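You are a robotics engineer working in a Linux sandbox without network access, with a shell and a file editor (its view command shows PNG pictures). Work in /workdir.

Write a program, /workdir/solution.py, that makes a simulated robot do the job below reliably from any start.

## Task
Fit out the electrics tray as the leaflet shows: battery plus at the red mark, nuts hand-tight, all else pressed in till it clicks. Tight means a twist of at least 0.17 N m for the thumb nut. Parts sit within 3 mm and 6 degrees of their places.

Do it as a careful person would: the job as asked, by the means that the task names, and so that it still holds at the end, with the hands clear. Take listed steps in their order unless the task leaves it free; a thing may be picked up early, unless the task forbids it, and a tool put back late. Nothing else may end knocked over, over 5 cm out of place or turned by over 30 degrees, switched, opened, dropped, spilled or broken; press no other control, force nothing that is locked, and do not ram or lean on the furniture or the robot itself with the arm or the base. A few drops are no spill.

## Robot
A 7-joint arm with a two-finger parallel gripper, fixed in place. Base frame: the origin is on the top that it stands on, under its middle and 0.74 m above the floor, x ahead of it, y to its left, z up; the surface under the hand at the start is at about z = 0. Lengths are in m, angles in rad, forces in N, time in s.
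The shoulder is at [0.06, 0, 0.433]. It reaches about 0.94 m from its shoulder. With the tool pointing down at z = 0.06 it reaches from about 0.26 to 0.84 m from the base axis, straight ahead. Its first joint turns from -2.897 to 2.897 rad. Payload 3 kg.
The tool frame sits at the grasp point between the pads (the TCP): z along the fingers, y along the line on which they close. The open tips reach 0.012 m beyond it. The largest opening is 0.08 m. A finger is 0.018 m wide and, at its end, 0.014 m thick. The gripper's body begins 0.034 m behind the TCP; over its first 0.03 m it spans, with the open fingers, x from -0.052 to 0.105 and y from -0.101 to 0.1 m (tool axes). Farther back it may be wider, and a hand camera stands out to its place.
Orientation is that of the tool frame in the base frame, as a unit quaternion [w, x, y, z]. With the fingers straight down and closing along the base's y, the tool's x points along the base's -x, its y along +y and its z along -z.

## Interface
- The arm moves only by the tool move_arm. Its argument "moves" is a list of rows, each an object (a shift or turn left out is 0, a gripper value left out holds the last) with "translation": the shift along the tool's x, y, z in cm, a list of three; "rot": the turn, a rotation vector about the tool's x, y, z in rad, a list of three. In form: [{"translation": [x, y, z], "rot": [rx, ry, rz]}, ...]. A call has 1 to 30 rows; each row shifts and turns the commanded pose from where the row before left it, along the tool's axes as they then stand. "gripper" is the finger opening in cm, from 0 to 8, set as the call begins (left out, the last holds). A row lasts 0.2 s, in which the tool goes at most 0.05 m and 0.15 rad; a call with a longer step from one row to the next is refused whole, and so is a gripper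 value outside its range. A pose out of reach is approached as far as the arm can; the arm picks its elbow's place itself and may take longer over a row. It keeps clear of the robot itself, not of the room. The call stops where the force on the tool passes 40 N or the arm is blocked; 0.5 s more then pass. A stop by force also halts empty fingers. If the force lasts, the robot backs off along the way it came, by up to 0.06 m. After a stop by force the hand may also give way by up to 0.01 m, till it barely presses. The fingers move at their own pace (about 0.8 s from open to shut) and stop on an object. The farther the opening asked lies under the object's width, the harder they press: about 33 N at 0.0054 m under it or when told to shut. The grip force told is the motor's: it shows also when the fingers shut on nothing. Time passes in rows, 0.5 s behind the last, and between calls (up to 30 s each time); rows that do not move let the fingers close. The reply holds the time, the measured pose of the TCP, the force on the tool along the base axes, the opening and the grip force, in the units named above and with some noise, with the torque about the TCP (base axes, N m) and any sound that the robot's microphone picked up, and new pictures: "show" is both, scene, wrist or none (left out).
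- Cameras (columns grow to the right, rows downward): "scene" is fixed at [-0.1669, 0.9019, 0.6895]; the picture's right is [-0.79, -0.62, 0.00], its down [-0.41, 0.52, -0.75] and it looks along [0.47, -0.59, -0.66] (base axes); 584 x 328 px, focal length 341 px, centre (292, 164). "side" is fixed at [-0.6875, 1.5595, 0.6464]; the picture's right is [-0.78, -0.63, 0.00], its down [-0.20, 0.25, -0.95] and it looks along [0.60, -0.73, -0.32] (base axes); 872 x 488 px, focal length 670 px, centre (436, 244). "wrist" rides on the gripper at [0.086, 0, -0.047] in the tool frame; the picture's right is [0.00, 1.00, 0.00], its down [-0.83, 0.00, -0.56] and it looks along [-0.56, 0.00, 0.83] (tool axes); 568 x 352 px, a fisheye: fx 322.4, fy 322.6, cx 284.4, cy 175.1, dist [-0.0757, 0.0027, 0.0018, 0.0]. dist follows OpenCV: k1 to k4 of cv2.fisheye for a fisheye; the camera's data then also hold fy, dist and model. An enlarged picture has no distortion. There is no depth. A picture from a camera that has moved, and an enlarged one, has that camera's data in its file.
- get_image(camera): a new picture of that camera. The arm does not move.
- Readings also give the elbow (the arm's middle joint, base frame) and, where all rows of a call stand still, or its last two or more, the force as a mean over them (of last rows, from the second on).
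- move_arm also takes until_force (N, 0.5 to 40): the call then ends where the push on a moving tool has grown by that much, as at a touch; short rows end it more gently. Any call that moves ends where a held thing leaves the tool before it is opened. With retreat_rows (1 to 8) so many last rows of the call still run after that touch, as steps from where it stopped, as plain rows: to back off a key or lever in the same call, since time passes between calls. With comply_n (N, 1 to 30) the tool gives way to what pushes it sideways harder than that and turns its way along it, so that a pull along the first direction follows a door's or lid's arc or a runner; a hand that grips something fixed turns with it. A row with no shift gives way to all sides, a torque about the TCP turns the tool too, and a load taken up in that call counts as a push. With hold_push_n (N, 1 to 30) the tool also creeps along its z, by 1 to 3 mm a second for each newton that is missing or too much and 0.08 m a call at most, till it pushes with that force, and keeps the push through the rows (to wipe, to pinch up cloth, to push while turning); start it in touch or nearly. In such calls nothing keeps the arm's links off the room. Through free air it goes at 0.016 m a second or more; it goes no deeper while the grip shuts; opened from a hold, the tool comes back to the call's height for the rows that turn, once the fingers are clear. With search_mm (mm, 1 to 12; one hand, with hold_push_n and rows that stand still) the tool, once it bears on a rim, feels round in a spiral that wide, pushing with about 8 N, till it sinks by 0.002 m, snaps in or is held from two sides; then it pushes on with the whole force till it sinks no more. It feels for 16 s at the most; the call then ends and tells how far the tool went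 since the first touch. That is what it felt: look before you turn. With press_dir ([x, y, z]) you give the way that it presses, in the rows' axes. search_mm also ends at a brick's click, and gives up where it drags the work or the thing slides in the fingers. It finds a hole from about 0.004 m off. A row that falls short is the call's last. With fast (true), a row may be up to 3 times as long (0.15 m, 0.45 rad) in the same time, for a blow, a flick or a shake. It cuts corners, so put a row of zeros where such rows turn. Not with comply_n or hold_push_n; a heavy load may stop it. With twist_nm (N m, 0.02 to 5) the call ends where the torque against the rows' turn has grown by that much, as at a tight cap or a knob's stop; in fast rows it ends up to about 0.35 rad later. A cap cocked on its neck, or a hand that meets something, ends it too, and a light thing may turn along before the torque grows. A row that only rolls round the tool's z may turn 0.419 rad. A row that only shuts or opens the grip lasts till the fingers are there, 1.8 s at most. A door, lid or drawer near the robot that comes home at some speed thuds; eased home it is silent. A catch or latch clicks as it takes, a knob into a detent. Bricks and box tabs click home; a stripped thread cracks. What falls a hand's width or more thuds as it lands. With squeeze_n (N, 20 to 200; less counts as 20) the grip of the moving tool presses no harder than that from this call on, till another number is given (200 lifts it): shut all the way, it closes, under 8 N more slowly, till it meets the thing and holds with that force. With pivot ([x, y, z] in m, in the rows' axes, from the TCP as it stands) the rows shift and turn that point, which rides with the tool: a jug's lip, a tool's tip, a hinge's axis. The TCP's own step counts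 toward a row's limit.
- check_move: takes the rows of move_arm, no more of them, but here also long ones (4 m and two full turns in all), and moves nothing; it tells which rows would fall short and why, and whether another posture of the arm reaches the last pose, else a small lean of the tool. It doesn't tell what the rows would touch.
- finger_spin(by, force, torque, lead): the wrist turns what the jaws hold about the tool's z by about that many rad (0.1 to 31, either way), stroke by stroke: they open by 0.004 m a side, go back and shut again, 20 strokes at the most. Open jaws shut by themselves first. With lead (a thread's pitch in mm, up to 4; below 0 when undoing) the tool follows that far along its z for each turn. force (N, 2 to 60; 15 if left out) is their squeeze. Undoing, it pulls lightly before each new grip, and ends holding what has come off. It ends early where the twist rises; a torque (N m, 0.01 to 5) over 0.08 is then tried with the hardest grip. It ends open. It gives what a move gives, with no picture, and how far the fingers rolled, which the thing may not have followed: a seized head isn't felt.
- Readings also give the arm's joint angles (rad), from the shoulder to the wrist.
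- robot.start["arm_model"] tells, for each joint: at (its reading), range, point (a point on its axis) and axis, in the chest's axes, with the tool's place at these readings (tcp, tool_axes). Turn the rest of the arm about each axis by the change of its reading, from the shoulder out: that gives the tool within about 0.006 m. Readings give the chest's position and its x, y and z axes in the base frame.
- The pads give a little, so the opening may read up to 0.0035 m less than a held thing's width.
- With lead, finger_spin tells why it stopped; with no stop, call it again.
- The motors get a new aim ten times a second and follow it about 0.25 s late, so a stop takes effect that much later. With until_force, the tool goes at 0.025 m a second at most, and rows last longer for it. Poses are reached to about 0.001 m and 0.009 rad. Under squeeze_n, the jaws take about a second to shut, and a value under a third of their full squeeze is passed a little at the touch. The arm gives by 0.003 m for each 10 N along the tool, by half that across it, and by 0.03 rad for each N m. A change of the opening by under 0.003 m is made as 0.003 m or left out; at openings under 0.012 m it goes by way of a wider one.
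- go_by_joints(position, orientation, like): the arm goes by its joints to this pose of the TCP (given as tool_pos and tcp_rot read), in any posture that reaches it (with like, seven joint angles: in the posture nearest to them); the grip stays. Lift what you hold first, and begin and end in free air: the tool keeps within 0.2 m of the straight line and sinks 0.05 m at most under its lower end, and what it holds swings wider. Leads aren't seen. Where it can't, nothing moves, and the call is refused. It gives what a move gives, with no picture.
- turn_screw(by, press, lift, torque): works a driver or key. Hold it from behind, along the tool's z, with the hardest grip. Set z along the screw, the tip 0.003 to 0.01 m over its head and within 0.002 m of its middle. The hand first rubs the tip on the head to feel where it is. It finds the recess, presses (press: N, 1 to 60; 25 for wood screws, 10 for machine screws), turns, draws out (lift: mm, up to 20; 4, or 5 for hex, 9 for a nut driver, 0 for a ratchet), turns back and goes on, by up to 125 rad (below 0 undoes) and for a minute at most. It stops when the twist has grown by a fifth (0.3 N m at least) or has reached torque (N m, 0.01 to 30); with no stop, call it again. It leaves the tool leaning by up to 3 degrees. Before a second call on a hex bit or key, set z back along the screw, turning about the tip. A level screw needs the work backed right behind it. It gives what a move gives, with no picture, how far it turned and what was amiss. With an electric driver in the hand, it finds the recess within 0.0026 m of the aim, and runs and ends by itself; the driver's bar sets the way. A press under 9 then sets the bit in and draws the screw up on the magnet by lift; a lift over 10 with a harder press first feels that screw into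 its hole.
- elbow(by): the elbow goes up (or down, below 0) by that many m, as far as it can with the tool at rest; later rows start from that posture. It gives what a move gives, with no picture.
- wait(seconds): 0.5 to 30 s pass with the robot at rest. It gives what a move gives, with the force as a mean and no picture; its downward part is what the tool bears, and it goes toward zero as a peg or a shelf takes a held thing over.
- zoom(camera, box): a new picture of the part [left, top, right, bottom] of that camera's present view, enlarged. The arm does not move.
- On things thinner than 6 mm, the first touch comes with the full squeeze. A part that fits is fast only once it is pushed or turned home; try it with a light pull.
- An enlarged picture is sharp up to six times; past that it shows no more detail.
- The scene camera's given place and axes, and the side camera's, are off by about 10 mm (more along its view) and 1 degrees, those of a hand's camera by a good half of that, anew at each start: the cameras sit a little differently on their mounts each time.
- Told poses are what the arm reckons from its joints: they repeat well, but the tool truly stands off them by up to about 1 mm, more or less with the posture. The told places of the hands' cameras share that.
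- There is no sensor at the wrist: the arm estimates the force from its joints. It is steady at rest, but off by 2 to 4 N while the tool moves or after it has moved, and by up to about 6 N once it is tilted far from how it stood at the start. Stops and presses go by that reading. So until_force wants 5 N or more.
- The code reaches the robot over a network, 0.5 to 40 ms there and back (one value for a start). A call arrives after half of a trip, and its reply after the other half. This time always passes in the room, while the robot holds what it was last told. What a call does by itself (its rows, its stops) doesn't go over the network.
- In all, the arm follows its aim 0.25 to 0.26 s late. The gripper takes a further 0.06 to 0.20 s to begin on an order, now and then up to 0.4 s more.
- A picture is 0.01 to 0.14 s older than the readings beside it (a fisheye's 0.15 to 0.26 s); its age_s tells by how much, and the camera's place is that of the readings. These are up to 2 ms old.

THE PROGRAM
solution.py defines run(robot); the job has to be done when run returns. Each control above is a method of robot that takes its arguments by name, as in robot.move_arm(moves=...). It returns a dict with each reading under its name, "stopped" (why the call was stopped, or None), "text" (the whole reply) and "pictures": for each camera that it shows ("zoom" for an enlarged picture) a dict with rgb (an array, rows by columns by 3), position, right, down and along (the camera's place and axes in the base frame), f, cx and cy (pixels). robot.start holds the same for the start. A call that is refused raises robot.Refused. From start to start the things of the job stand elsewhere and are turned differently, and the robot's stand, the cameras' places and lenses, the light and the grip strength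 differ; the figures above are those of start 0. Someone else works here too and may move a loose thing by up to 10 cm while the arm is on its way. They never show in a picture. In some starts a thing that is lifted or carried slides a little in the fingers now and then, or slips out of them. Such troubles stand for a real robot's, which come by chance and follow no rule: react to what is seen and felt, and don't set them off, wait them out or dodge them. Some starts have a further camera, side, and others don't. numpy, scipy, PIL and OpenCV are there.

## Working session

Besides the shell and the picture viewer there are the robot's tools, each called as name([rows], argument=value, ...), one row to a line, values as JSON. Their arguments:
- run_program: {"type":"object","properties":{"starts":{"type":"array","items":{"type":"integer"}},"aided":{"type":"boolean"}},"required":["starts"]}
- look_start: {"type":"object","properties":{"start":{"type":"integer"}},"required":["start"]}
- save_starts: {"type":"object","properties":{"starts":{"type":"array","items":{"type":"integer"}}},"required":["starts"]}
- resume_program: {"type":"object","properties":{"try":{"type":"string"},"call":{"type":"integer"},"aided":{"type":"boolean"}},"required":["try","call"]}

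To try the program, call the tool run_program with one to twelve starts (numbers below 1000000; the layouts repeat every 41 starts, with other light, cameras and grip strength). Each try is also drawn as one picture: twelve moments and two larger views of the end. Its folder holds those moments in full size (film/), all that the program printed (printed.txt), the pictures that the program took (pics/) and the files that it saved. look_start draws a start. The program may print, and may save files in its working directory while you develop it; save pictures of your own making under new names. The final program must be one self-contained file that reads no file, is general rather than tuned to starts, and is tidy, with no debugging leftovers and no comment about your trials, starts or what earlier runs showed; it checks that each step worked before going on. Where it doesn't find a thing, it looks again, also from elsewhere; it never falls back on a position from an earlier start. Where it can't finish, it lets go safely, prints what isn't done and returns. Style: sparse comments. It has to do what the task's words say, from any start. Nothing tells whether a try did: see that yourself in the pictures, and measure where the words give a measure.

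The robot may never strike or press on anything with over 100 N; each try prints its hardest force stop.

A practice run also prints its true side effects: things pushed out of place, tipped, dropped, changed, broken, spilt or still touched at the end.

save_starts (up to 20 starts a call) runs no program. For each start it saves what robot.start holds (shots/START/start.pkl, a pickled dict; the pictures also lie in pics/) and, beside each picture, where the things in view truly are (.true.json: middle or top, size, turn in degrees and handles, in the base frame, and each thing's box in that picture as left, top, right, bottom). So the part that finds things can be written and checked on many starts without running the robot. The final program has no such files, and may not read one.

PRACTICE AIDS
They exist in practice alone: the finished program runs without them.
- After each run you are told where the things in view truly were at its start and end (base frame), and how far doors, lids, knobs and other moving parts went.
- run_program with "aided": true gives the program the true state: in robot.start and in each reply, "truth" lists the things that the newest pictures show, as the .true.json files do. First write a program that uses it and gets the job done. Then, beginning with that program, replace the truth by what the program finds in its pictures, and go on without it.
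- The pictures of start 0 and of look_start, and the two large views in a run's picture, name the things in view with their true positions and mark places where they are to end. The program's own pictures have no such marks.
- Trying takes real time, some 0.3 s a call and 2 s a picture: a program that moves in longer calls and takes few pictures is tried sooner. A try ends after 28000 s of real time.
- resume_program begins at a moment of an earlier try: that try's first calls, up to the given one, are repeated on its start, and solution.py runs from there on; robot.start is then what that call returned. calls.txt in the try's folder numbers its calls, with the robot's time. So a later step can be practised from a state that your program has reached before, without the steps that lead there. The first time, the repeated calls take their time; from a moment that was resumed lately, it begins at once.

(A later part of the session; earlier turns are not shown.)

```bash
cd /workdir; cat src/45_parts.py src/47_search.py
```

```text
# ---------------------------------------------------------------- the parts

def fuse_shape(shape):
    shape.box(4.6, 19, (7, 19))
    for y in (-4.7, 4.7):
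        shape.box(0.8, 5.5, (0, 7), 0, y, toned=False, weight=1.5)
    return shape


def relay_shape(shape):
    shape.box(30, 24, (11, 38), fillet=0.6)
    for x, y in grid((-8, 8), (-7, 7)):
        shape.box(6.3, 0.8, (0, 11), x, y, toned=False, weight=0.7)
    return shape.strokes((-9, 0, 38), (9, 0, 38), EYE[1], UP, 8, 45)


def flasher_shape(shape):
    shape.turned([(28.2, 11), (28.2, 40), (24.2, 42)])
    for x, y in grid((-5.3, 5.3), (-7, 7)):
        shape.box(6, 0.8, (0, 11), x, y, toned=False)
    return shape


def regulator_shape(shape):
    shape.box(22, 22, (0, 14), fillet=0.6).box(41.5, 41.5, (14, 26.6), toned=False, faces=False)
    for x in steps(20, 6.65):
        first, inner = len(shape.p), abs(x) < 19
        shape.box(2.1, 41.5, (26.6, 37.8), x, toned=False, weight=0.35 if inner else 0.8, faces=False)
        shape.kind[first:] = shape.MARK if inner else shape.CREASE
    return shape


def ignition_shape(shape):
    return shape.box(51.8, 22.2, (14, 54), fillet=1.5).box(30, 14, (0, 14), toned=False, fillet=0.6)


def battery_shape(shape):
    shape.box(113, 38, (0, 85), fillet=1.5)
    for x in (-40, 40):
        shape.ring(16, 85.5, x, -9, weight=2).turned([(8, 85.5), (8, 93)], x, -9)
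    shape.face(rot(2, around(6))[:, :, 0] * 6.2 + (-40, -9, 85.5), UP, 2000, False)
    return shape


def bar_shape(shape):
    shape.box(158, 14, (0, 4)).box(48, 14, (4, 12))
    for x, (z, facing) in itertools.product((-70, 70), ((0, -1), (4, 1))):
        shape.ring(7.5, z, x, 0, facing, weight=2)
    return shape


def nut_shape(shape):
    return shape.turned([(24.5, 0), (24.5, 15)]).ring(7, 15).ring(7, 0, facing=-1)


def cap_shape(shape):
    shape.circle(7.8, 10, 0, 0, (1, 0), (1, 0), shape.MARK, False)
    return shape.turned([(15.6, 0), (15.6, 13.7), (13.6, 15)]).ring(9, 0, facing=-1, weight=2)


def cover_shape(shape):
    return shape.box(132, 34, (0, 22.6))


def sphere_points(n):
    z, a = 1 - (2 * np.arange(n) + 1) / n, np.arange(n) * PI * (3 - np.sqrt(5))
    return rot(2, a) @ rot(1, np.arccos(z))


class Kind:
    """A sort of part. Its fold tells how many turns about its z axis look alike; 0 is round."""

    def __init__(self, name, colour, build, boxes, fold=2, sides=(0, PI / 2), accent='grey'):
        self.name, self.colour, self.accent, self.boxes, self.fold = name, colour, accent, boxes, fold
        self.corners = boxes.corners()
        self.centre = boxes.T[0, :3, 3]
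        self.core = boxes.h[0]
        self.round = len(boxes.h) >= 4
        if self.round:
            self.core = self.core[[0, 0, 2]]
            rings = boxes.T[::4, 2, 3, None] + np.outer(boxes.h[::4, 2], (-1, 1))
            self.corners = np.concatenate([rot(2, around(24))[:, :, 0] * r + UP * z
                                           for r, zs in zip(boxes.h[::4, 0], rings) for z in zs])
        self.height = self.corners[:, 2].max()
        self.radius = norm(self.corners - self.centre).max()
        self.slack = np.clip(self.radius / 8, 2, 4)
        girth = 0.8 * np.sort(boxes.h[0])[1]
        self.shape = build(Shape(np.clip(self.radius / 9, 2, 4), girth))
        self.rough = build(Shape(np.clip(self.radius / 3.2, 4, 12), girth))
        self.rests = np.array([EYE, rot(0, PI)] + [rot(0, PI / 2) @ rot(2, side) for side in sides])
        turns = around(4 * int(1.2 * self.radius / self.slack + 1))
        self.rolls = turns[:len(turns) // fold if fold else 1]
        self.resting = np.concatenate([rot(2, self.rolls if i < 2 else turns) @ R for i, R in enumerate(self.rests)])
        self.heights = -self.lowest(self.placed(self.resting, np.zeros(3)))

    def leaning(self):
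        rolls = around(24)[:24 // self.fold if self.fold else 1]
        return (sphere_points(150)[:, None] @ rot(2, rolls)).reshape(-1, 3, 3)

    def placed(self, R, middle):
        return pose(middle - R @ self.centre, R)

    def middle(self, T):
        return carry(T, [self.centre])[..., 0, :]

    def lowest(self, T):
        return carry(T, self.corners)[..., 2].min(-1)


FUSE_BOXES = Boxes.block(5, 19, (7, 19)) + Boxes.block(1, 15, (0, 7))
FUSES = {amps: Kind('%d A fuse' % amps, colour, fuse_shape, FUSE_BOXES)
         for amps, colour in ((5, 'orange'), (10, 'red'), (15, 'blue'), (20, 'yellow'), (30, 'green'))}
RELAY = Kind('relay', 'black', relay_shape, Boxes.block(30, 24, (11, 38)) + Boxes.block(23, 1, (0, 11), 0, -7)
             + Boxes.block(23, 1, (0, 11), 0, 7))
FLASHER = Kind('flasher', 'orange', flasher_shape, Boxes.drum(28, (11, 42)) + Boxes.drum(19, (0, 11)),
               sides=around(8)[:4])
REGULATOR = Kind('regulator', 'grey', regulator_shape, Boxes.block(42, 42, (14, 38)) + Boxes.block(22, 22, (0, 14)))
IGNITION = Kind('ignition unit', 'blue', ignition_shape, Boxes.block(52, 22, (14, 54)) + Boxes.block(30, 14, (0, 14)))
BATTERY = Kind('battery', 'grey', battery_shape, Boxes.block(113, 38, (0, 85)) + Boxes.block(8, 8, (85, 94), -40, -9)
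               + Boxes.block(8, 8, (85, 94), 40, -9), 1, around(4), 'red')
BAR = Kind('bar', 'brass', bar_shape, Boxes.block(48, 14, (0, 12)) + Boxes.block(158, 14, (0, 4)), sides=[0])
NUT = Kind('thumb nut', 'brass', nut_shape, Boxes.drum(24.5, (0, 15)), 0, [0])
RED_CAP, BLACK_CAP = (Kind(name + ' cap', colour, cap_shape, Boxes.drum(16, (0, 15)), 0, [0])
                      for name, colour in (('red', 'red'), ('black', 'black')))
COVER = Kind('fuse cover', 'grey', cover_shape, Boxes.block(132, 34, (0, 23)), sides=[0])


# ---------------------------------------------------------------- finding parts in pictures

TABLE = (-530, 530, -260, 232)
PRINTED = sum([Boxes.block(w + 3, d + 3, (24, 26), x, y) for x, y, w, d in LABELS], Boxes())


class Find:
    """A pose of a part, and how well the pictures bear it out."""

    def __init__(self, kind, T, patches, resting):
        if kind is NUT and T[2, 2] < 0:
            T = T @ pose(2 * kind.centre, rot(0, PI))
        self.kind, self.T, self.resting = kind, T, resting
        good, due = support(kind.shape, patches, T)
        self.share = good / max(due, 0.25 * kind.radius * len(patches), 3 * kind.radius)
        gaps = clearance(kind.boxes, T, SOLID)[0]
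        sunk = -min(gaps[0], clearance(kind.boxes, T, GROUND).min())
        self.score = ((good - 0.45 * due + 0.03 * due * resting * (1 + 0.7 * T[2, 2])) / kind.radius
                      - max(sunk - 1.5, 0) - np.clip(0.3 * (gaps.min() - 1.5), 0, 1.2))


def ground_level(xy):
    xy = np.asarray(xy)[..., None, :2]
    inside = (abs(xy - GROUND.T[:, :2, 3]) <= GROUND.h[:, :2]).all(-1)
    return (inside * (GROUND.T[:, 2, 3] + GROUND.h[:, 2])).max(-1)


def level_with(kind, T):
    """T turned onto the nearest face that the part can rest on, and the angle that this takes."""
    ups = kind.rests[:, 2]
    if kind.round:
        ups = np.array([UP, -UP, unit(T[2, :3] * (1, 1, 0))])
    else:
        ups = np.r_[ups, -ups]
    up = T[:3, :3] @ ups[(ups @ T[2, :3]).argmax()]
    angle = angle_between(up, UP)
    return moved(T, np.r_[0, 0, 0, unit(np.cross(up, UP)) * angle], kind.centre), angle


def refine(kind, patches, T, resting, reach=None):
    reach = reach or 1.2 * kind.slack
    turn = reach / kind.radius
    spread = [reach, reach, 0.5, 1e-5, 1e-5, turn] if resting else [reach] * 3 + [2 * turn] * 3
    for reaches in ((reach, 0.7 * reach), (max(0.45 * reach, 1), 0.9, 0.7)):
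        T = fit(kind.shape, patches, T, spread, reaches, kind.centre)
    return Find(kind, T, patches, resting)


def settle(kind, patches, T, reach=None):
    """The best pose near T: free, or at rest on a face."""
    free = refine(kind, patches, T, False, reach)
    flat, angle = level_with(kind, free.T)
    if angle > 0.2:
        return free
    low, level = kind.lowest(flat), ground_level(kind.middle(flat))
    flat = shifted(flat, UP * (level - low) * (abs(level - low) < 2.5))
    return max(free, refine(kind, patches, flat, True, 1.5), key=lambda find: find.score)


def patches_round(kind, views, centre, radius, blockers):
    probes = centre + grid((-1, 1), (-1, 1), [0]) * min(radius, 15)
    blockers = blockers.near(centre, radius + 90)
    views = [view for view in views if view.holds(view.project(probes)).sum() > 2]
    return [Patch(view, centre, radius + 6, kind.colour, 0.3 + kind.radius / 250, blockers, kind.accent) for view in views]


def colour_votes(kind, views, points, ignored):
    """How much of the part's colour the views show round each point."""
    total, count = np.zeros(points.shape[:-1]), np.zeros(points.shape[:-1])
    for view in views:
        k = min(1, norm(view.middle() - view.eye) / view.f)
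        uv = view.project(points)
        if not view.holds(uv).any():
            continue
        small = cv2.resize(view.rgb, None, fx=k, fy=k, interpolation=cv2.INTER_AREA) * view.gains
        valid = cv2.resize(view.valid, small.shape[1::-1], interpolation=cv2.INTER_NEAREST)
        for corners in carry(inv(view.T), (ignored + view.blockers).corners()).reshape(-1, 8, 3):
            if corners[:, 2].min() > 5:
                cv2.fillConvexPoly(valid, cv2.convexHull((view.pixel(corners) * k).astype(np.int32)), 0)
        maps = np.dstack([belief(tone(small, kind.colour.replace('black', 'grey'))) * valid, valid]).astype(np.float32)
        maps = cv2.GaussianBlur(maps, (0, 0), 0.45 * np.sort(kind.boxes.h[0])[1])
        votes = np.array([sample(maps, layer) for layer in (uv + 0.5) * k - 0.5]) * view.holds(uv)[..., None]
        total += votes[..., 0]
        count += votes[..., 1]
    return total / (count + 0.25)


def best_few(kind, patches, rotations, middles, count):
    """The best-supported combinations of a rotation and a place for the part's middle."""
    centre = middles.mean(0)
    poses = kind.placed(rotations[0], centre + rotations[1][:, None] * UP)
    scores = sum(patch.sweep(kind.rough, poses, middles - centre, kind.slack) for patch in patches)
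    where, tops = scores.argmax(1), scores.max(1)
    poses = shifted(poses, middles[where] - centre)
    probes = carry(poses, [kind.centre - UP * kind.radius, kind.centre + UP * kind.radius])
    across = poses[:, :3, 0] * (kind.fold > 0)
    chosen = []
    while len(chosen) < count and tops.max() > 0:
        i = tops.argmax()
        chosen.append(poses[i])
        aligned = across @ across[i] if kind.fold == 1 else abs(across @ across[i])
        tops[(norm(probes - probes[i]).max(1) < 0.55 * kind.radius) & (aligned >= 0.85 * aligned[i])] = 0
    return chosen


def best_of(kind, finds, known):
    finds = [find for find in finds if find and clearance(kind.boxes, find.T, known).min() > -3]
    return max(finds, key=lambda find: find.score, default=None)


def search_among(kind, views, places, middles, known, sure=0.75):
    """The best pose of a part that rests on one of the places or leans with its middle at one of the middles."""
    centre = places.mean(0) + UP * kind.heights.mean()
    patches = patches_round(kind, views, centre, norm(places - places.mean(0)).max() + kind.radius, FITTINGS + known)
    if not patches:
        return None
    finds = [refine(kind, patches, T, True) for lift in ((0, 6.5) if kind is BAR else (0,))
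             for T in best_few(kind, patches, (kind.resting, kind.heights), places + UP * lift, 4)]
    best = best_of(kind, finds, known)
    best = best and best_of(kind, [best, settle(kind, patches, best.T)], known)
    if not best or best.share < sure:
        rotations = kind.leaning()
        leaning = best_few(kind, patches, (rotations, np.zeros(len(rotations))), middles, 5)
        best = best_of(kind, [best] + [settle(kind, patches, T) for T in leaning], known)
    return best


def floor_of(region, step):
    X, Y = np.meshgrid(np.arange(*region[:2], step), np.arange(*region[2:], step))
    return np.dstack([X, Y, ground_level(np.dstack([X, Y]))])


def search_near(kind, views, centre, reach, known, sure=0.75):
    offsets = steps(reach, kind.slack)
    places = centre + grid(offsets, offsets, [0])
    places[:, 2] = ground_level(places)
    return search_among(kind, views, places, centre + grid(*[steps(1, 1) * 1.5 * kind.slack] * 3), known, sure)


def search_by_colour(kind, views, region, known, ignored):
    floor = floor_of(region, kind.slack)
    levels = np.arange(kind.heights.min(), kind.heights.max() + 8, 1.5 * kind.slack)
    ignored = ignored + known + (Boxes(GROUND.T[2], GROUND.h[2] + (0, 0, 14)) if kind.colour not in HUES else PRINTED)
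    votes = colour_votes(kind, views, floor + UP * levels[:, None, None, None], ignored)
    peaks = votes.max(0)
    count, labels = cv2.connectedComponents((peaks > 0.3).astype(np.uint8))
    best = None
    for mask in sorted((labels == i for i in range(1, count)), key=lambda mask: -np.sort(peaks[mask])[-12:].sum())[:6]:
        mask = mask & (peaks > 0.6 * peaks[mask].max())
        places = floor[cv2.dilate(mask.astype(np.uint8), np.ones((3, 3), np.uint8)) > 0]
        k, n = np.unravel_index(np.argsort(-votes[:, mask].ravel())[:60], (len(levels), mask.sum()))
        best = best_of(kind, [best, search_among(kind, views, places, floor[mask][n] + UP * levels[k, None], known)], known)
        if best and best.share > 0.8:
            break
    return best


def search_by_outline(kind, views, region, known, ignored):
    """Tries resting poses all over the region, whatever the colours."""
    floor = floor_of(region, 1.3 * kind.slack)
    tops = []
    for strip in np.array_split(floor, floor.shape[0] // 28 + 1):
        for tile in np.array_split(strip, floor.shape[1] // 28 + 1, 1):
            places = tile.reshape(-1, 3)
            places = places[(known + ignored).distance(places + UP * kind.heights.min()).min(1) > kind.core.min()]
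            centre = tile.mean((0, 1))
            patches = patches_round(kind, views, centre, np.ptp(tile[..., :2], axis=(0, 1)).max() * 0.7 + kind.radius, Boxes())
            if len(places) and patches:
                poses = kind.placed(kind.resting, centre + kind.heights[:, None] * UP)
                scores = sum(patch.sweep(kind.rough, poses, places - centre, kind.slack) for patch in patches)
                i, j = np.unravel_index(scores.argmax(), scores.shape)
                tops.append((scores[i, j] / np.sqrt(len(patches)), kind.middle(poses[i]) + places[j] - centre))
    tops.sort(key=lambda top: -top[0])
    return best_of(kind, [search_near(kind, views, middle, 2 * kind.slack, known) for _, middle in tops[:4]], known)


def search(kind, views, region, known, ignored):
    """The best pose of a part of this kind in the region, or None."""
    best = search_by_colour(kind, views, region, known, ignored)
    if not best or best.share < 0.62:
        best = best_of(kind, [best, search_by_outline(kind, views, region, known, ignored)], known)
    return best
```

```bash
cd /workdir; cat src/50_station.py src/60_planning.py
```

```text
# ---------------------------------------------------------------- moving about and looking

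BERTH = 22.0


class Station:
    """The arm and its camera at the bench."""

    def __init__(self, robot):
        self.robot = robot
        self.arm = Arm(robot)
        self.joints = self.arm.joints
        self.lens = robot.start['pictures']['wrist']
        self.mount = inv(self.arm.told) @ View([self.lens], None, 0).mount
        self.correction = np.eye(4)
        self.gains = np.ones(3, np.float32)
        self.fixed = STAND
        self.loose = Boxes()
        self.load = Boxes()

    def obstacles(self):
        return self.fixed + self.loose

    def arm_clearance(self, q, obstacles=None):
        centres, radii = self.joints.balls(q)
        obstacles = self.obstacles() if obstacles is None else obstacles
        return (obstacles.distance(carry(self.arm.base, centres)).min(-1) - radii).min(-1)

    def posture(self, T, also=(), obstacles=None, margin=12):
        """The easiest clear posture at T from which the other poses can be reached, and its strain."""
        to_base = inv(self.arm.base)
        q = self.joints.postures(to_base @ T)
        strain = self.joints.strain(q)
        for _ in range(5):
            if not len(q) or strain.min() > 3:
                break
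            best = strain.argmin()
            way = [q[best]]
            for other in also:
                way.append(self.joints.follow(way[-1], to_base @ other))
                if way[-1] is None or self.joints.slack(way[-1]) < 0.04:
                    break
            else:
                if self.arm_clearance(np.array(way), obstacles).min() > margin:
                    return way[-1], float(self.joints.strain(np.array(way)).max())
            keep = abs(q - q[best]).max(1) > 0.35
            q, strain = q[keep], strain[keep]
        return None, np.inf

    def gaps(self, q):
        """The room round the hand and round the arm's links in each posture."""
        movers = fingers(self.arm.width, self.arm.width) + HAND + self.load
        T = self.arm.base @ self.joints.forward(q)
        return clearance(movers, T, self.obstacles(), BERTH).min(1), np.minimum(self.arm_clearance(q), BERTH)

    def way_is_clear(self, a, b):
        q = a + np.linspace(0, 1, 6 + int(12 * abs(b - a).max()))[:, None] * (b - a)
        hand, links = self.gaps(q)
        p = self.joints.forward(q)[:, :3, 3]
        due = np.minimum(hand[0] + 0.15 * norm(p - p[0]), hand[-1] + 0.15 * norm(p - p[-1]))
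        return bool((hand >= np.minimum(due, BERTH) - 0.5).all() and links.min() >= links[[0, -1]].min() - 3)

    def raised(self, q, height):
        T = self.arm.base @ self.joints.forward(q)
        if T[2, 3] >= height:
            return q
        outward = unit((T[:3, 3] - self.arm.base[:3, 3]) * (1, 1, 0))
        for out in (0, 50, 110, -60):
            up = self.joints.follow(q, inv(self.arm.base) @ shifted(T, UP * (height - T[2, 3]) + outward * out))
            if up is not None and self.joints.slack(up) > 0.02:
                return up
        return q

    def travel(self, T, q=None):
        """Goes through free air to T, as low as is safe."""
        q = self.posture(T)[0] if q is None else q
        if q is None:
            raise Trouble('a place is out of reach')
        stops = np.array([self.arm.q, q])
        if not self.way_is_clear(*stops):
            ends = [*stops, stops.mean(0)]
            vias = [self.raised(end, height) for end in ends for height in (110, 150, 200, 280, 380)]
            for end, (shoulder, elbow) in itertools.product(ends, ((0, 2.1), (-0.45, 2.4))):
                vias += [np.r_[end[0], shoulder, 0, elbow, end[4:]], np.r_[end[0], shoulder, 0, elbow, 0, 1.1, end[6]]]
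            stops = np.r_[stops, np.array(vias)[np.minimum(*self.gaps(np.array(vias))) >= 0.7 * BERTH]]
        lengths = abs(stops[:, None] - stops).max(-1) + 0.5
        checked = set()
        while True:
            before = dijkstra(lengths, indices=1, return_predecessors=True)[1]
            if before[0] < 0:
                raise Trouble('no clear way to a place')
            way = [0]
            while way[-1] != 1:
                way.append(before[way[-1]])
            for leg in zip(way, way[1:]):
                if leg not in checked and not self.way_is_clear(*stops[list(leg)]):
                    lengths[leg] = lengths[leg[::-1]] = 0
                    break
                checked.add(leg)
            else:
                for i in way[1:-1]:
                    self.arm.swing(stops[i])
                return self.arm.swing(q, T)

    def camera(self, T):
        return T @ self.mount @ self.correction

    def zoom(self, boxes):
        self.arm.rest()
        pictures = [self.robot.zoom(camera='wrist', box=box)['pictures']['zoom'] for box in boxes]
        return self.register(View(pictures, self.arm.told, self.arm.width))

    def register(self, view):
        view.T = self.arm.base @ view.mount @ self.correction
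        view.gains = self.gains
        view.blockers = fingers(view.opening, view.opening).at(self.arm.base @ view.told)
        return view

    def shoot(self, points, grain=0.5):
        """A view that takes in the points, with pixels of at most about grain mm."""
        p = carry(inv(self.camera(self.arm.T)), points)
        xy = np.clip(p[:, :2] / np.maximum(p[:, 2:], 10), (-0.7, -0.58), (0.7, 0.5))
        lo, extent = xy.min(0), np.maximum(np.ptp(xy, axis=0), 0.05)
        counts = np.ceil(extent / (540 * grain / max(p[:, 2].mean(), 40)))
        half = max(0.525 * (extent / counts).max(), 0.14)
        boxes = []
        for tile in grid(*map(range, counts.astype(int))):
            corners = lo + extent * (tile + 0.5) / counts + half * grid((-1, 1), (-1, 1))
            theta = np.arctan(norm(corners))
            radius = theta * (1 + self.lens['dist'][0] * theta ** 2) * self.lens['f']
            uv = unit(corners) * radius[:, None] + (self.lens['cx'], self.lens['cy'])
            u, v = np.clip(uv, 0, self.lens['rgb'].shape[1::-1]).round().T
            boxes.append([int(u[:2].max()), int(v[::2].max()), int(u[2:].min()), int(v[1::2].min())])
        return self.zoom(boxes)

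    def viewpoint(self, target, distance, bearing, slant=0.55, freedom=0.8):
        """A clear pose from which the camera sees the target from about this bearing and slant."""
        turn, lower, above, far = grid(steps(freedom, 0.2), (0, -0.15, 0.2), (0.15, 0, 0.3), (1, 1.25, 1.55, 2)).T
        R = tool(bearing + turn + PI, 0.6 - slant - lower - above)
        sight = (rot(2, bearing + turn) @ rot(1, slant + lower))[:, :, 2]
        eyes = target + sight * (distance * far)[:, None]
        T = pose(eyes - R @ self.mount[:3, 3], R)
        cost = abs(turn) + 1.5 * abs(lower) + 2 * abs(above - 0.15) + 1.5 * (far - 1)
        obstacles = self.obstacles()
        movers = fingers(self.arm.width, self.arm.width) + HAND + self.load
        cost += 9 * (clearance(movers, T, obstacles, 25).min(1) < 25)
        cost += 2 * obstacles.hide(target + sight * 22, eyes)
        best = (8, None, None)
        for i in np.argsort(cost):
            if cost[i] >= best[0]:
                break
            q, strain = self.posture(T[i], margin=25)
            best = min(best, (cost[i] + strain, T[i], q), key=lambda item: item[0])
        if best[1] is None:
            raise Trouble('no place to look from')
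        return best[1:]

    def find_tray(self):
        def overlook(azimuth):
            T = pose(rot(2, azimuth) @ (390, 0, 400), tool(azimuth, 0.45))
            self.arm.swing(self.posture(T)[0], T)

        if self.arm.T[2, 3] < 330:
            self.arm.nudge(UP * (330 - self.arm.T[2, 3]))
        for azimuth in (0.2, 0.9, -0.6, -1.4, 1.6):
            overlook(azimuth)
            for T in tray_candidates(self.zoom([[0, 0, *self.lens['rgb'].shape[1::-1]]])):
                if 250 < norm(T[:2, 3]) < 700 and T[0, 3] > 0:
                    overlook(np.arctan2(T[1, 3], T[0, 3]))
                    T, share = tray_in(self.shoot(carry(T, TRAY_CORNERS), 1), T)
                    if share > 0.4:
                        return self.set_board(T)
        raise Trouble('the tray was not found')

    def set_board(self, T):
        """T is the board's pose in the robot's frame."""
        middle = carry(T, [TRAY_MIDDLE])[0]
        R = rot(2, np.arctan2(T[1, 0], T[0, 0]))
        self.arm.base = inv(pose((middle - R @ TRAY_MIDDLE) * (1, 1, 0), R))
        self.stand = STAND.at(self.arm.base)
        self.fixed = GROUND + FITTINGS + ROOM + self.stand

    def survey(self):
        """Views of the whole bench, from both sides."""
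        views = []
        for x, bearing in ((-330, 0), (-330, PI), (0, PI), (0, 0), (330, PI), (330, 0)):
            try:
                self.travel(*self.viewpoint(np.array([x, 20.0, 10]), 400, bearing, 0.45))
            except Trouble:
                continue
            views.append(self.shoot(grid((x - 200, x + 200), (-230, 245), [10]), 0.55))
        return views

    def calibrate(self):
        """Finds the camera's true place on the hand and the board's on the table; returns the views taken."""
        views, trays = [], []
        for bearing in (-PI / 2, PI, PI / 2, 0, 2.4, -0.8, 0.8, -2.4):
            aside = rot(2, bearing)[:, 1] * 70 * (-1) ** len(views)
            try:
                self.travel(*self.viewpoint(TRAY_MIDDLE + aside, 280, bearing, 0.45, 0.4))
            except Trouble:
                continue
            view = self.shoot(TRAY_CORNERS)
            T, share = tray_in(view, np.eye(4))
            if share > 0.4:
                views.append(view)
                trays.append(inv(view.T) @ T)
            if len(views) == 4:
                break
        if len(views) < 3:
            raise Trouble('the tray could not be measured')

        def board(x):
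            return pose((x[6], x[7], 0), rot(2, x[8]))

        def place(x):
            return inv(self.arm.base @ np.array([view.mount for view in views]) @ moved(np.eye(4), x)) @ board(x)

        def adopt(x):
            self.correction = moved(np.eye(4), x)
            self.set_board(inv(self.arm.base) @ board(x))
            for view in views:
                self.register(view)
            x[6:] = 0

        spread = np.array([6, 6, 12, 0.015, 0.015, 0.015, 30, 30, 0.1])
        probes = TRAY_MIDDLE + grid((-90, 90), (-50, 50), [0])
        x = np.zeros(9)
        for _ in range(3):
            miss = [carry(place(x + d), probes).ravel() for d in np.r_[[0 * x], np.diag(spread * 1e-3)]]
            J, r = np.transpose(miss[1:] - miss[0]) * 1e3, miss[0] - carry(np.array(trays), probes).ravel()
            x += np.linalg.solve(J.T @ J + np.eye(9), -J.T @ r - x / spread) * spread
        adopt(x)
        views += self.survey()
        patches = [Patch(view, view.middle(), 600, 'bright') for view in views]
        adopt(align(BENCH, patches, place, spread, (5, 4, 3, 2, 1.5, 1, 0.7), x))
        return views


# ---------------------------------------------------------------- choosing grips

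STEP = 3.0
HOVER = 30.0
FLOOR = Boxes.block(2000, 2000, (-40, 0))


def pinches(kind, T, skewed):
    """Lines to close the fingers on: the line, the normal of the faces that it meets, and the skew between them."""
    R = T[:3, :3]
    normals = list(R.T)
    if kind.round:
        level = unit(np.cross(R[:, 2], UP)) if abs(R[2, 2]) < 0.999 else R[:, 0]
        normals = [R[:, 2]] + [spin(R[:, 2] * a) @ level for a in around(24)[:12]]
    if not skewed:
        return [(n, n, 0.0) for n in normals if abs(n[2]) < 0.4]
    lines = []
    for n in normals[:2] if kind.round and abs(R[2, 2]) < 0.8 else normals:
        for turn, roll in grid(steps(0.6, 0.2), steps(0.22, 0.11)):
            line = (rot(2, np.arctan2(n[1], n[0]) + turn) @ rot(1, roll))[:, 0]
            skew = angle_between(line, n)
            if 0.05 < skew < np.clip(14 / kind.radius, 0.25, 0.8) and not (turn and kind.round and abs(R[2, 2]) > 0.8):
                lines.append((line, n, skew))
    return lines


class Grips:
    """Ways to pinch a part that lies at T. G holds the tool's poses in the part's frame."""
    PAD = grid(np.arange(-8.5, 9), [0], np.arange(-8.5, TIP))

    def __init__(self, kind, T, skewed=False):
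        tilts = steps(0.7, 0.35) if skewed else steps(1.05, 0.0875 if kind.radius < 18 and not kind.round else 0.131)
        found = [self.on_line(kind, T, tilts, *pinch) for pinch in pinches(kind, T, skewed)]
        found = [item for item in found if item] or [(np.zeros((0, 4, 4)), [], [], [])]
        self.G, self.width, self.cost, self.flush = (np.concatenate(column) for column in zip(*found))

    def on_line(self, kind, T, tilts, line, normal, skew):
        corners = carry(T, kind.corners)
        reach = corners @ line
        width = np.ptp(reach)
        if width > 68:
            return None
        middle = kind.middle(T)
        middle = middle + line * ((reach.max() + reach.min()) / 2 - middle @ line)
        endwise = abs(normal @ T[:3, 2]) > 0.9
        first = T[:3, 0] if endwise else T[:3, 2]
        plane = np.array([first, np.cross(normal, first)])
        half = abs(plane @ T[:3, :3]) @ kind.core
        if endwise:
            half = np.minimum(half, np.maximum(abs(kind.corners[kind.corners[:, 2] < 0.1, :2]).max(0), 2.3))
        if kind.round:
            half = 0.8 * half if endwise else np.array([kind.core[2], 3])
        down = unit(line * line[2] - UP)
        side = np.cross(line, down)
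        wide, tall = half @ abs(plane @ side), half @ abs(plane[:, 2])
        top = middle[2] + tall
        levels = np.linspace(max(corners[:, 2].min() + 0.7, top - 24), top - 2.2, int(np.clip(2 * tall, 3, 9)))
        offsets = np.unique(np.r_[np.linspace(-1, 1, 7 if skew else 11) * (wide + 7), 0])
        tilt, offset, level = grid(tilts, offsets, levels).T
        z = np.outer(np.cos(tilt), down) + np.outer(np.sin(tilt), side)
        R = np.stack([np.cross(line, z), np.broadcast_to(line, z.shape), z], -1)
        drop = abs(R[:, 2]) @ (9, width / 2 + 15, TIP)
        p = np.outer(offset, side) + np.outer((level + drop - middle[2]) / down[2], down)
        pad = ((plane @ R) @ self.PAD.T + (p @ plane.T)[..., None]).astype(np.float32)
        touch = (abs(pad) < half[:, None]).all(1)
        area = touch.sum(1)
        lever = norm((pad * touch[:, None]).sum(2) / np.maximum(area, 1)[:, None] @ plane * (1, 1, 0.2))
        ample = min(2.4 * half.prod(), 260)
        cost = (0.45 * np.maximum(ample / np.maximum(area, 1), 1) + lever * (0.25 if kind is BATTERY else 0.04)
                + 0.5 * tilt ** 2 + 3 * abs(line[2]) + 0.7 * endwise + (1.5 + 4 * skew) * (skew > 0))
        keep = area > max(0.16 * ample, 7)
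        G = inv(T) @ pose(middle + p[keep], R[keep])
        G = np.r_[G, G @ pose(R=rot(2, PI))]
        return G, np.full(len(G), round(width, 1)), np.tile(cost[keep], 2), np.full(len(G), not skew)


def tightness(gap):
    return np.where(gap > -0.8, 3 / np.clip(gap + 1, 0.2, 6) - 0.5, np.inf)


def passage(P, width, way, obstacles, ground=GROUND, length=HOVER, spare=1.0):
    """The cost of the hand's coming down to the poses P from the directions way, with its fingers just open."""
    cost = np.zeros(len(P))
    way = np.broadcast_to(way, (len(P), 3))
    for w in np.unique(width):
        jaws = fingers(w, w + 2 * spare)
        tips = Boxes(jaws.T[:2], jaws.h[:2])
        index = np.nonzero(np.broadcast_to(width, len(P)) == w)[0]
        gap = np.full(len(index), 5.0)
        stages = [(tips, 0, obstacles, 0), (tips, 0, ground, None), (HAND, 0, obstacles + ground, 2), (jaws, 0, obstacles, 0)]
        stages += [(jaws, far, obstacles + ground, 0) for far in (4.5, 11, 20) if far < length]
        stages += [(jaws + HAND, far, obstacles + ground, 1) for far in np.arange(length, 8, -15)]
        for movers, far, things, margin in stages:
            gaps = clearance(movers, shifted(P[index], way[index] * far), things, 5 + (margin or 0)).min(1)
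            gap = np.where(gaps > 0.2, gap, -1) if margin is None else np.minimum(gap, gaps - margin)
            cost[index] = tightness(gap)
            index, gap = index[gap > -0.8], gap[gap > -0.8]
    return cost


def cheapest(costs, extras, limit=np.inf, budget=6000):
    """The index with the least cost once the extra costs, which are slow to reckon, are added; and that cost."""
    order = np.argsort(costs)[:budget]
    best = None
    for first in range(0, len(order), 300):
        index = order[first:first + 300]
        total = costs[index]
        for extra in extras[:-1]:
            index, total = index[total < limit], total[total < limit]
            total = total + extra(index) if len(index) else total
        for k in np.argsort(total):
            if total[k] >= limit:
                break
            cost = total[k] + extras[-1](index[k])
            if cost < limit:
                best, limit = index[k], cost
        if costs[order[first]] >= limit:
            break
    return best, limit if best is not None else np.inf
```

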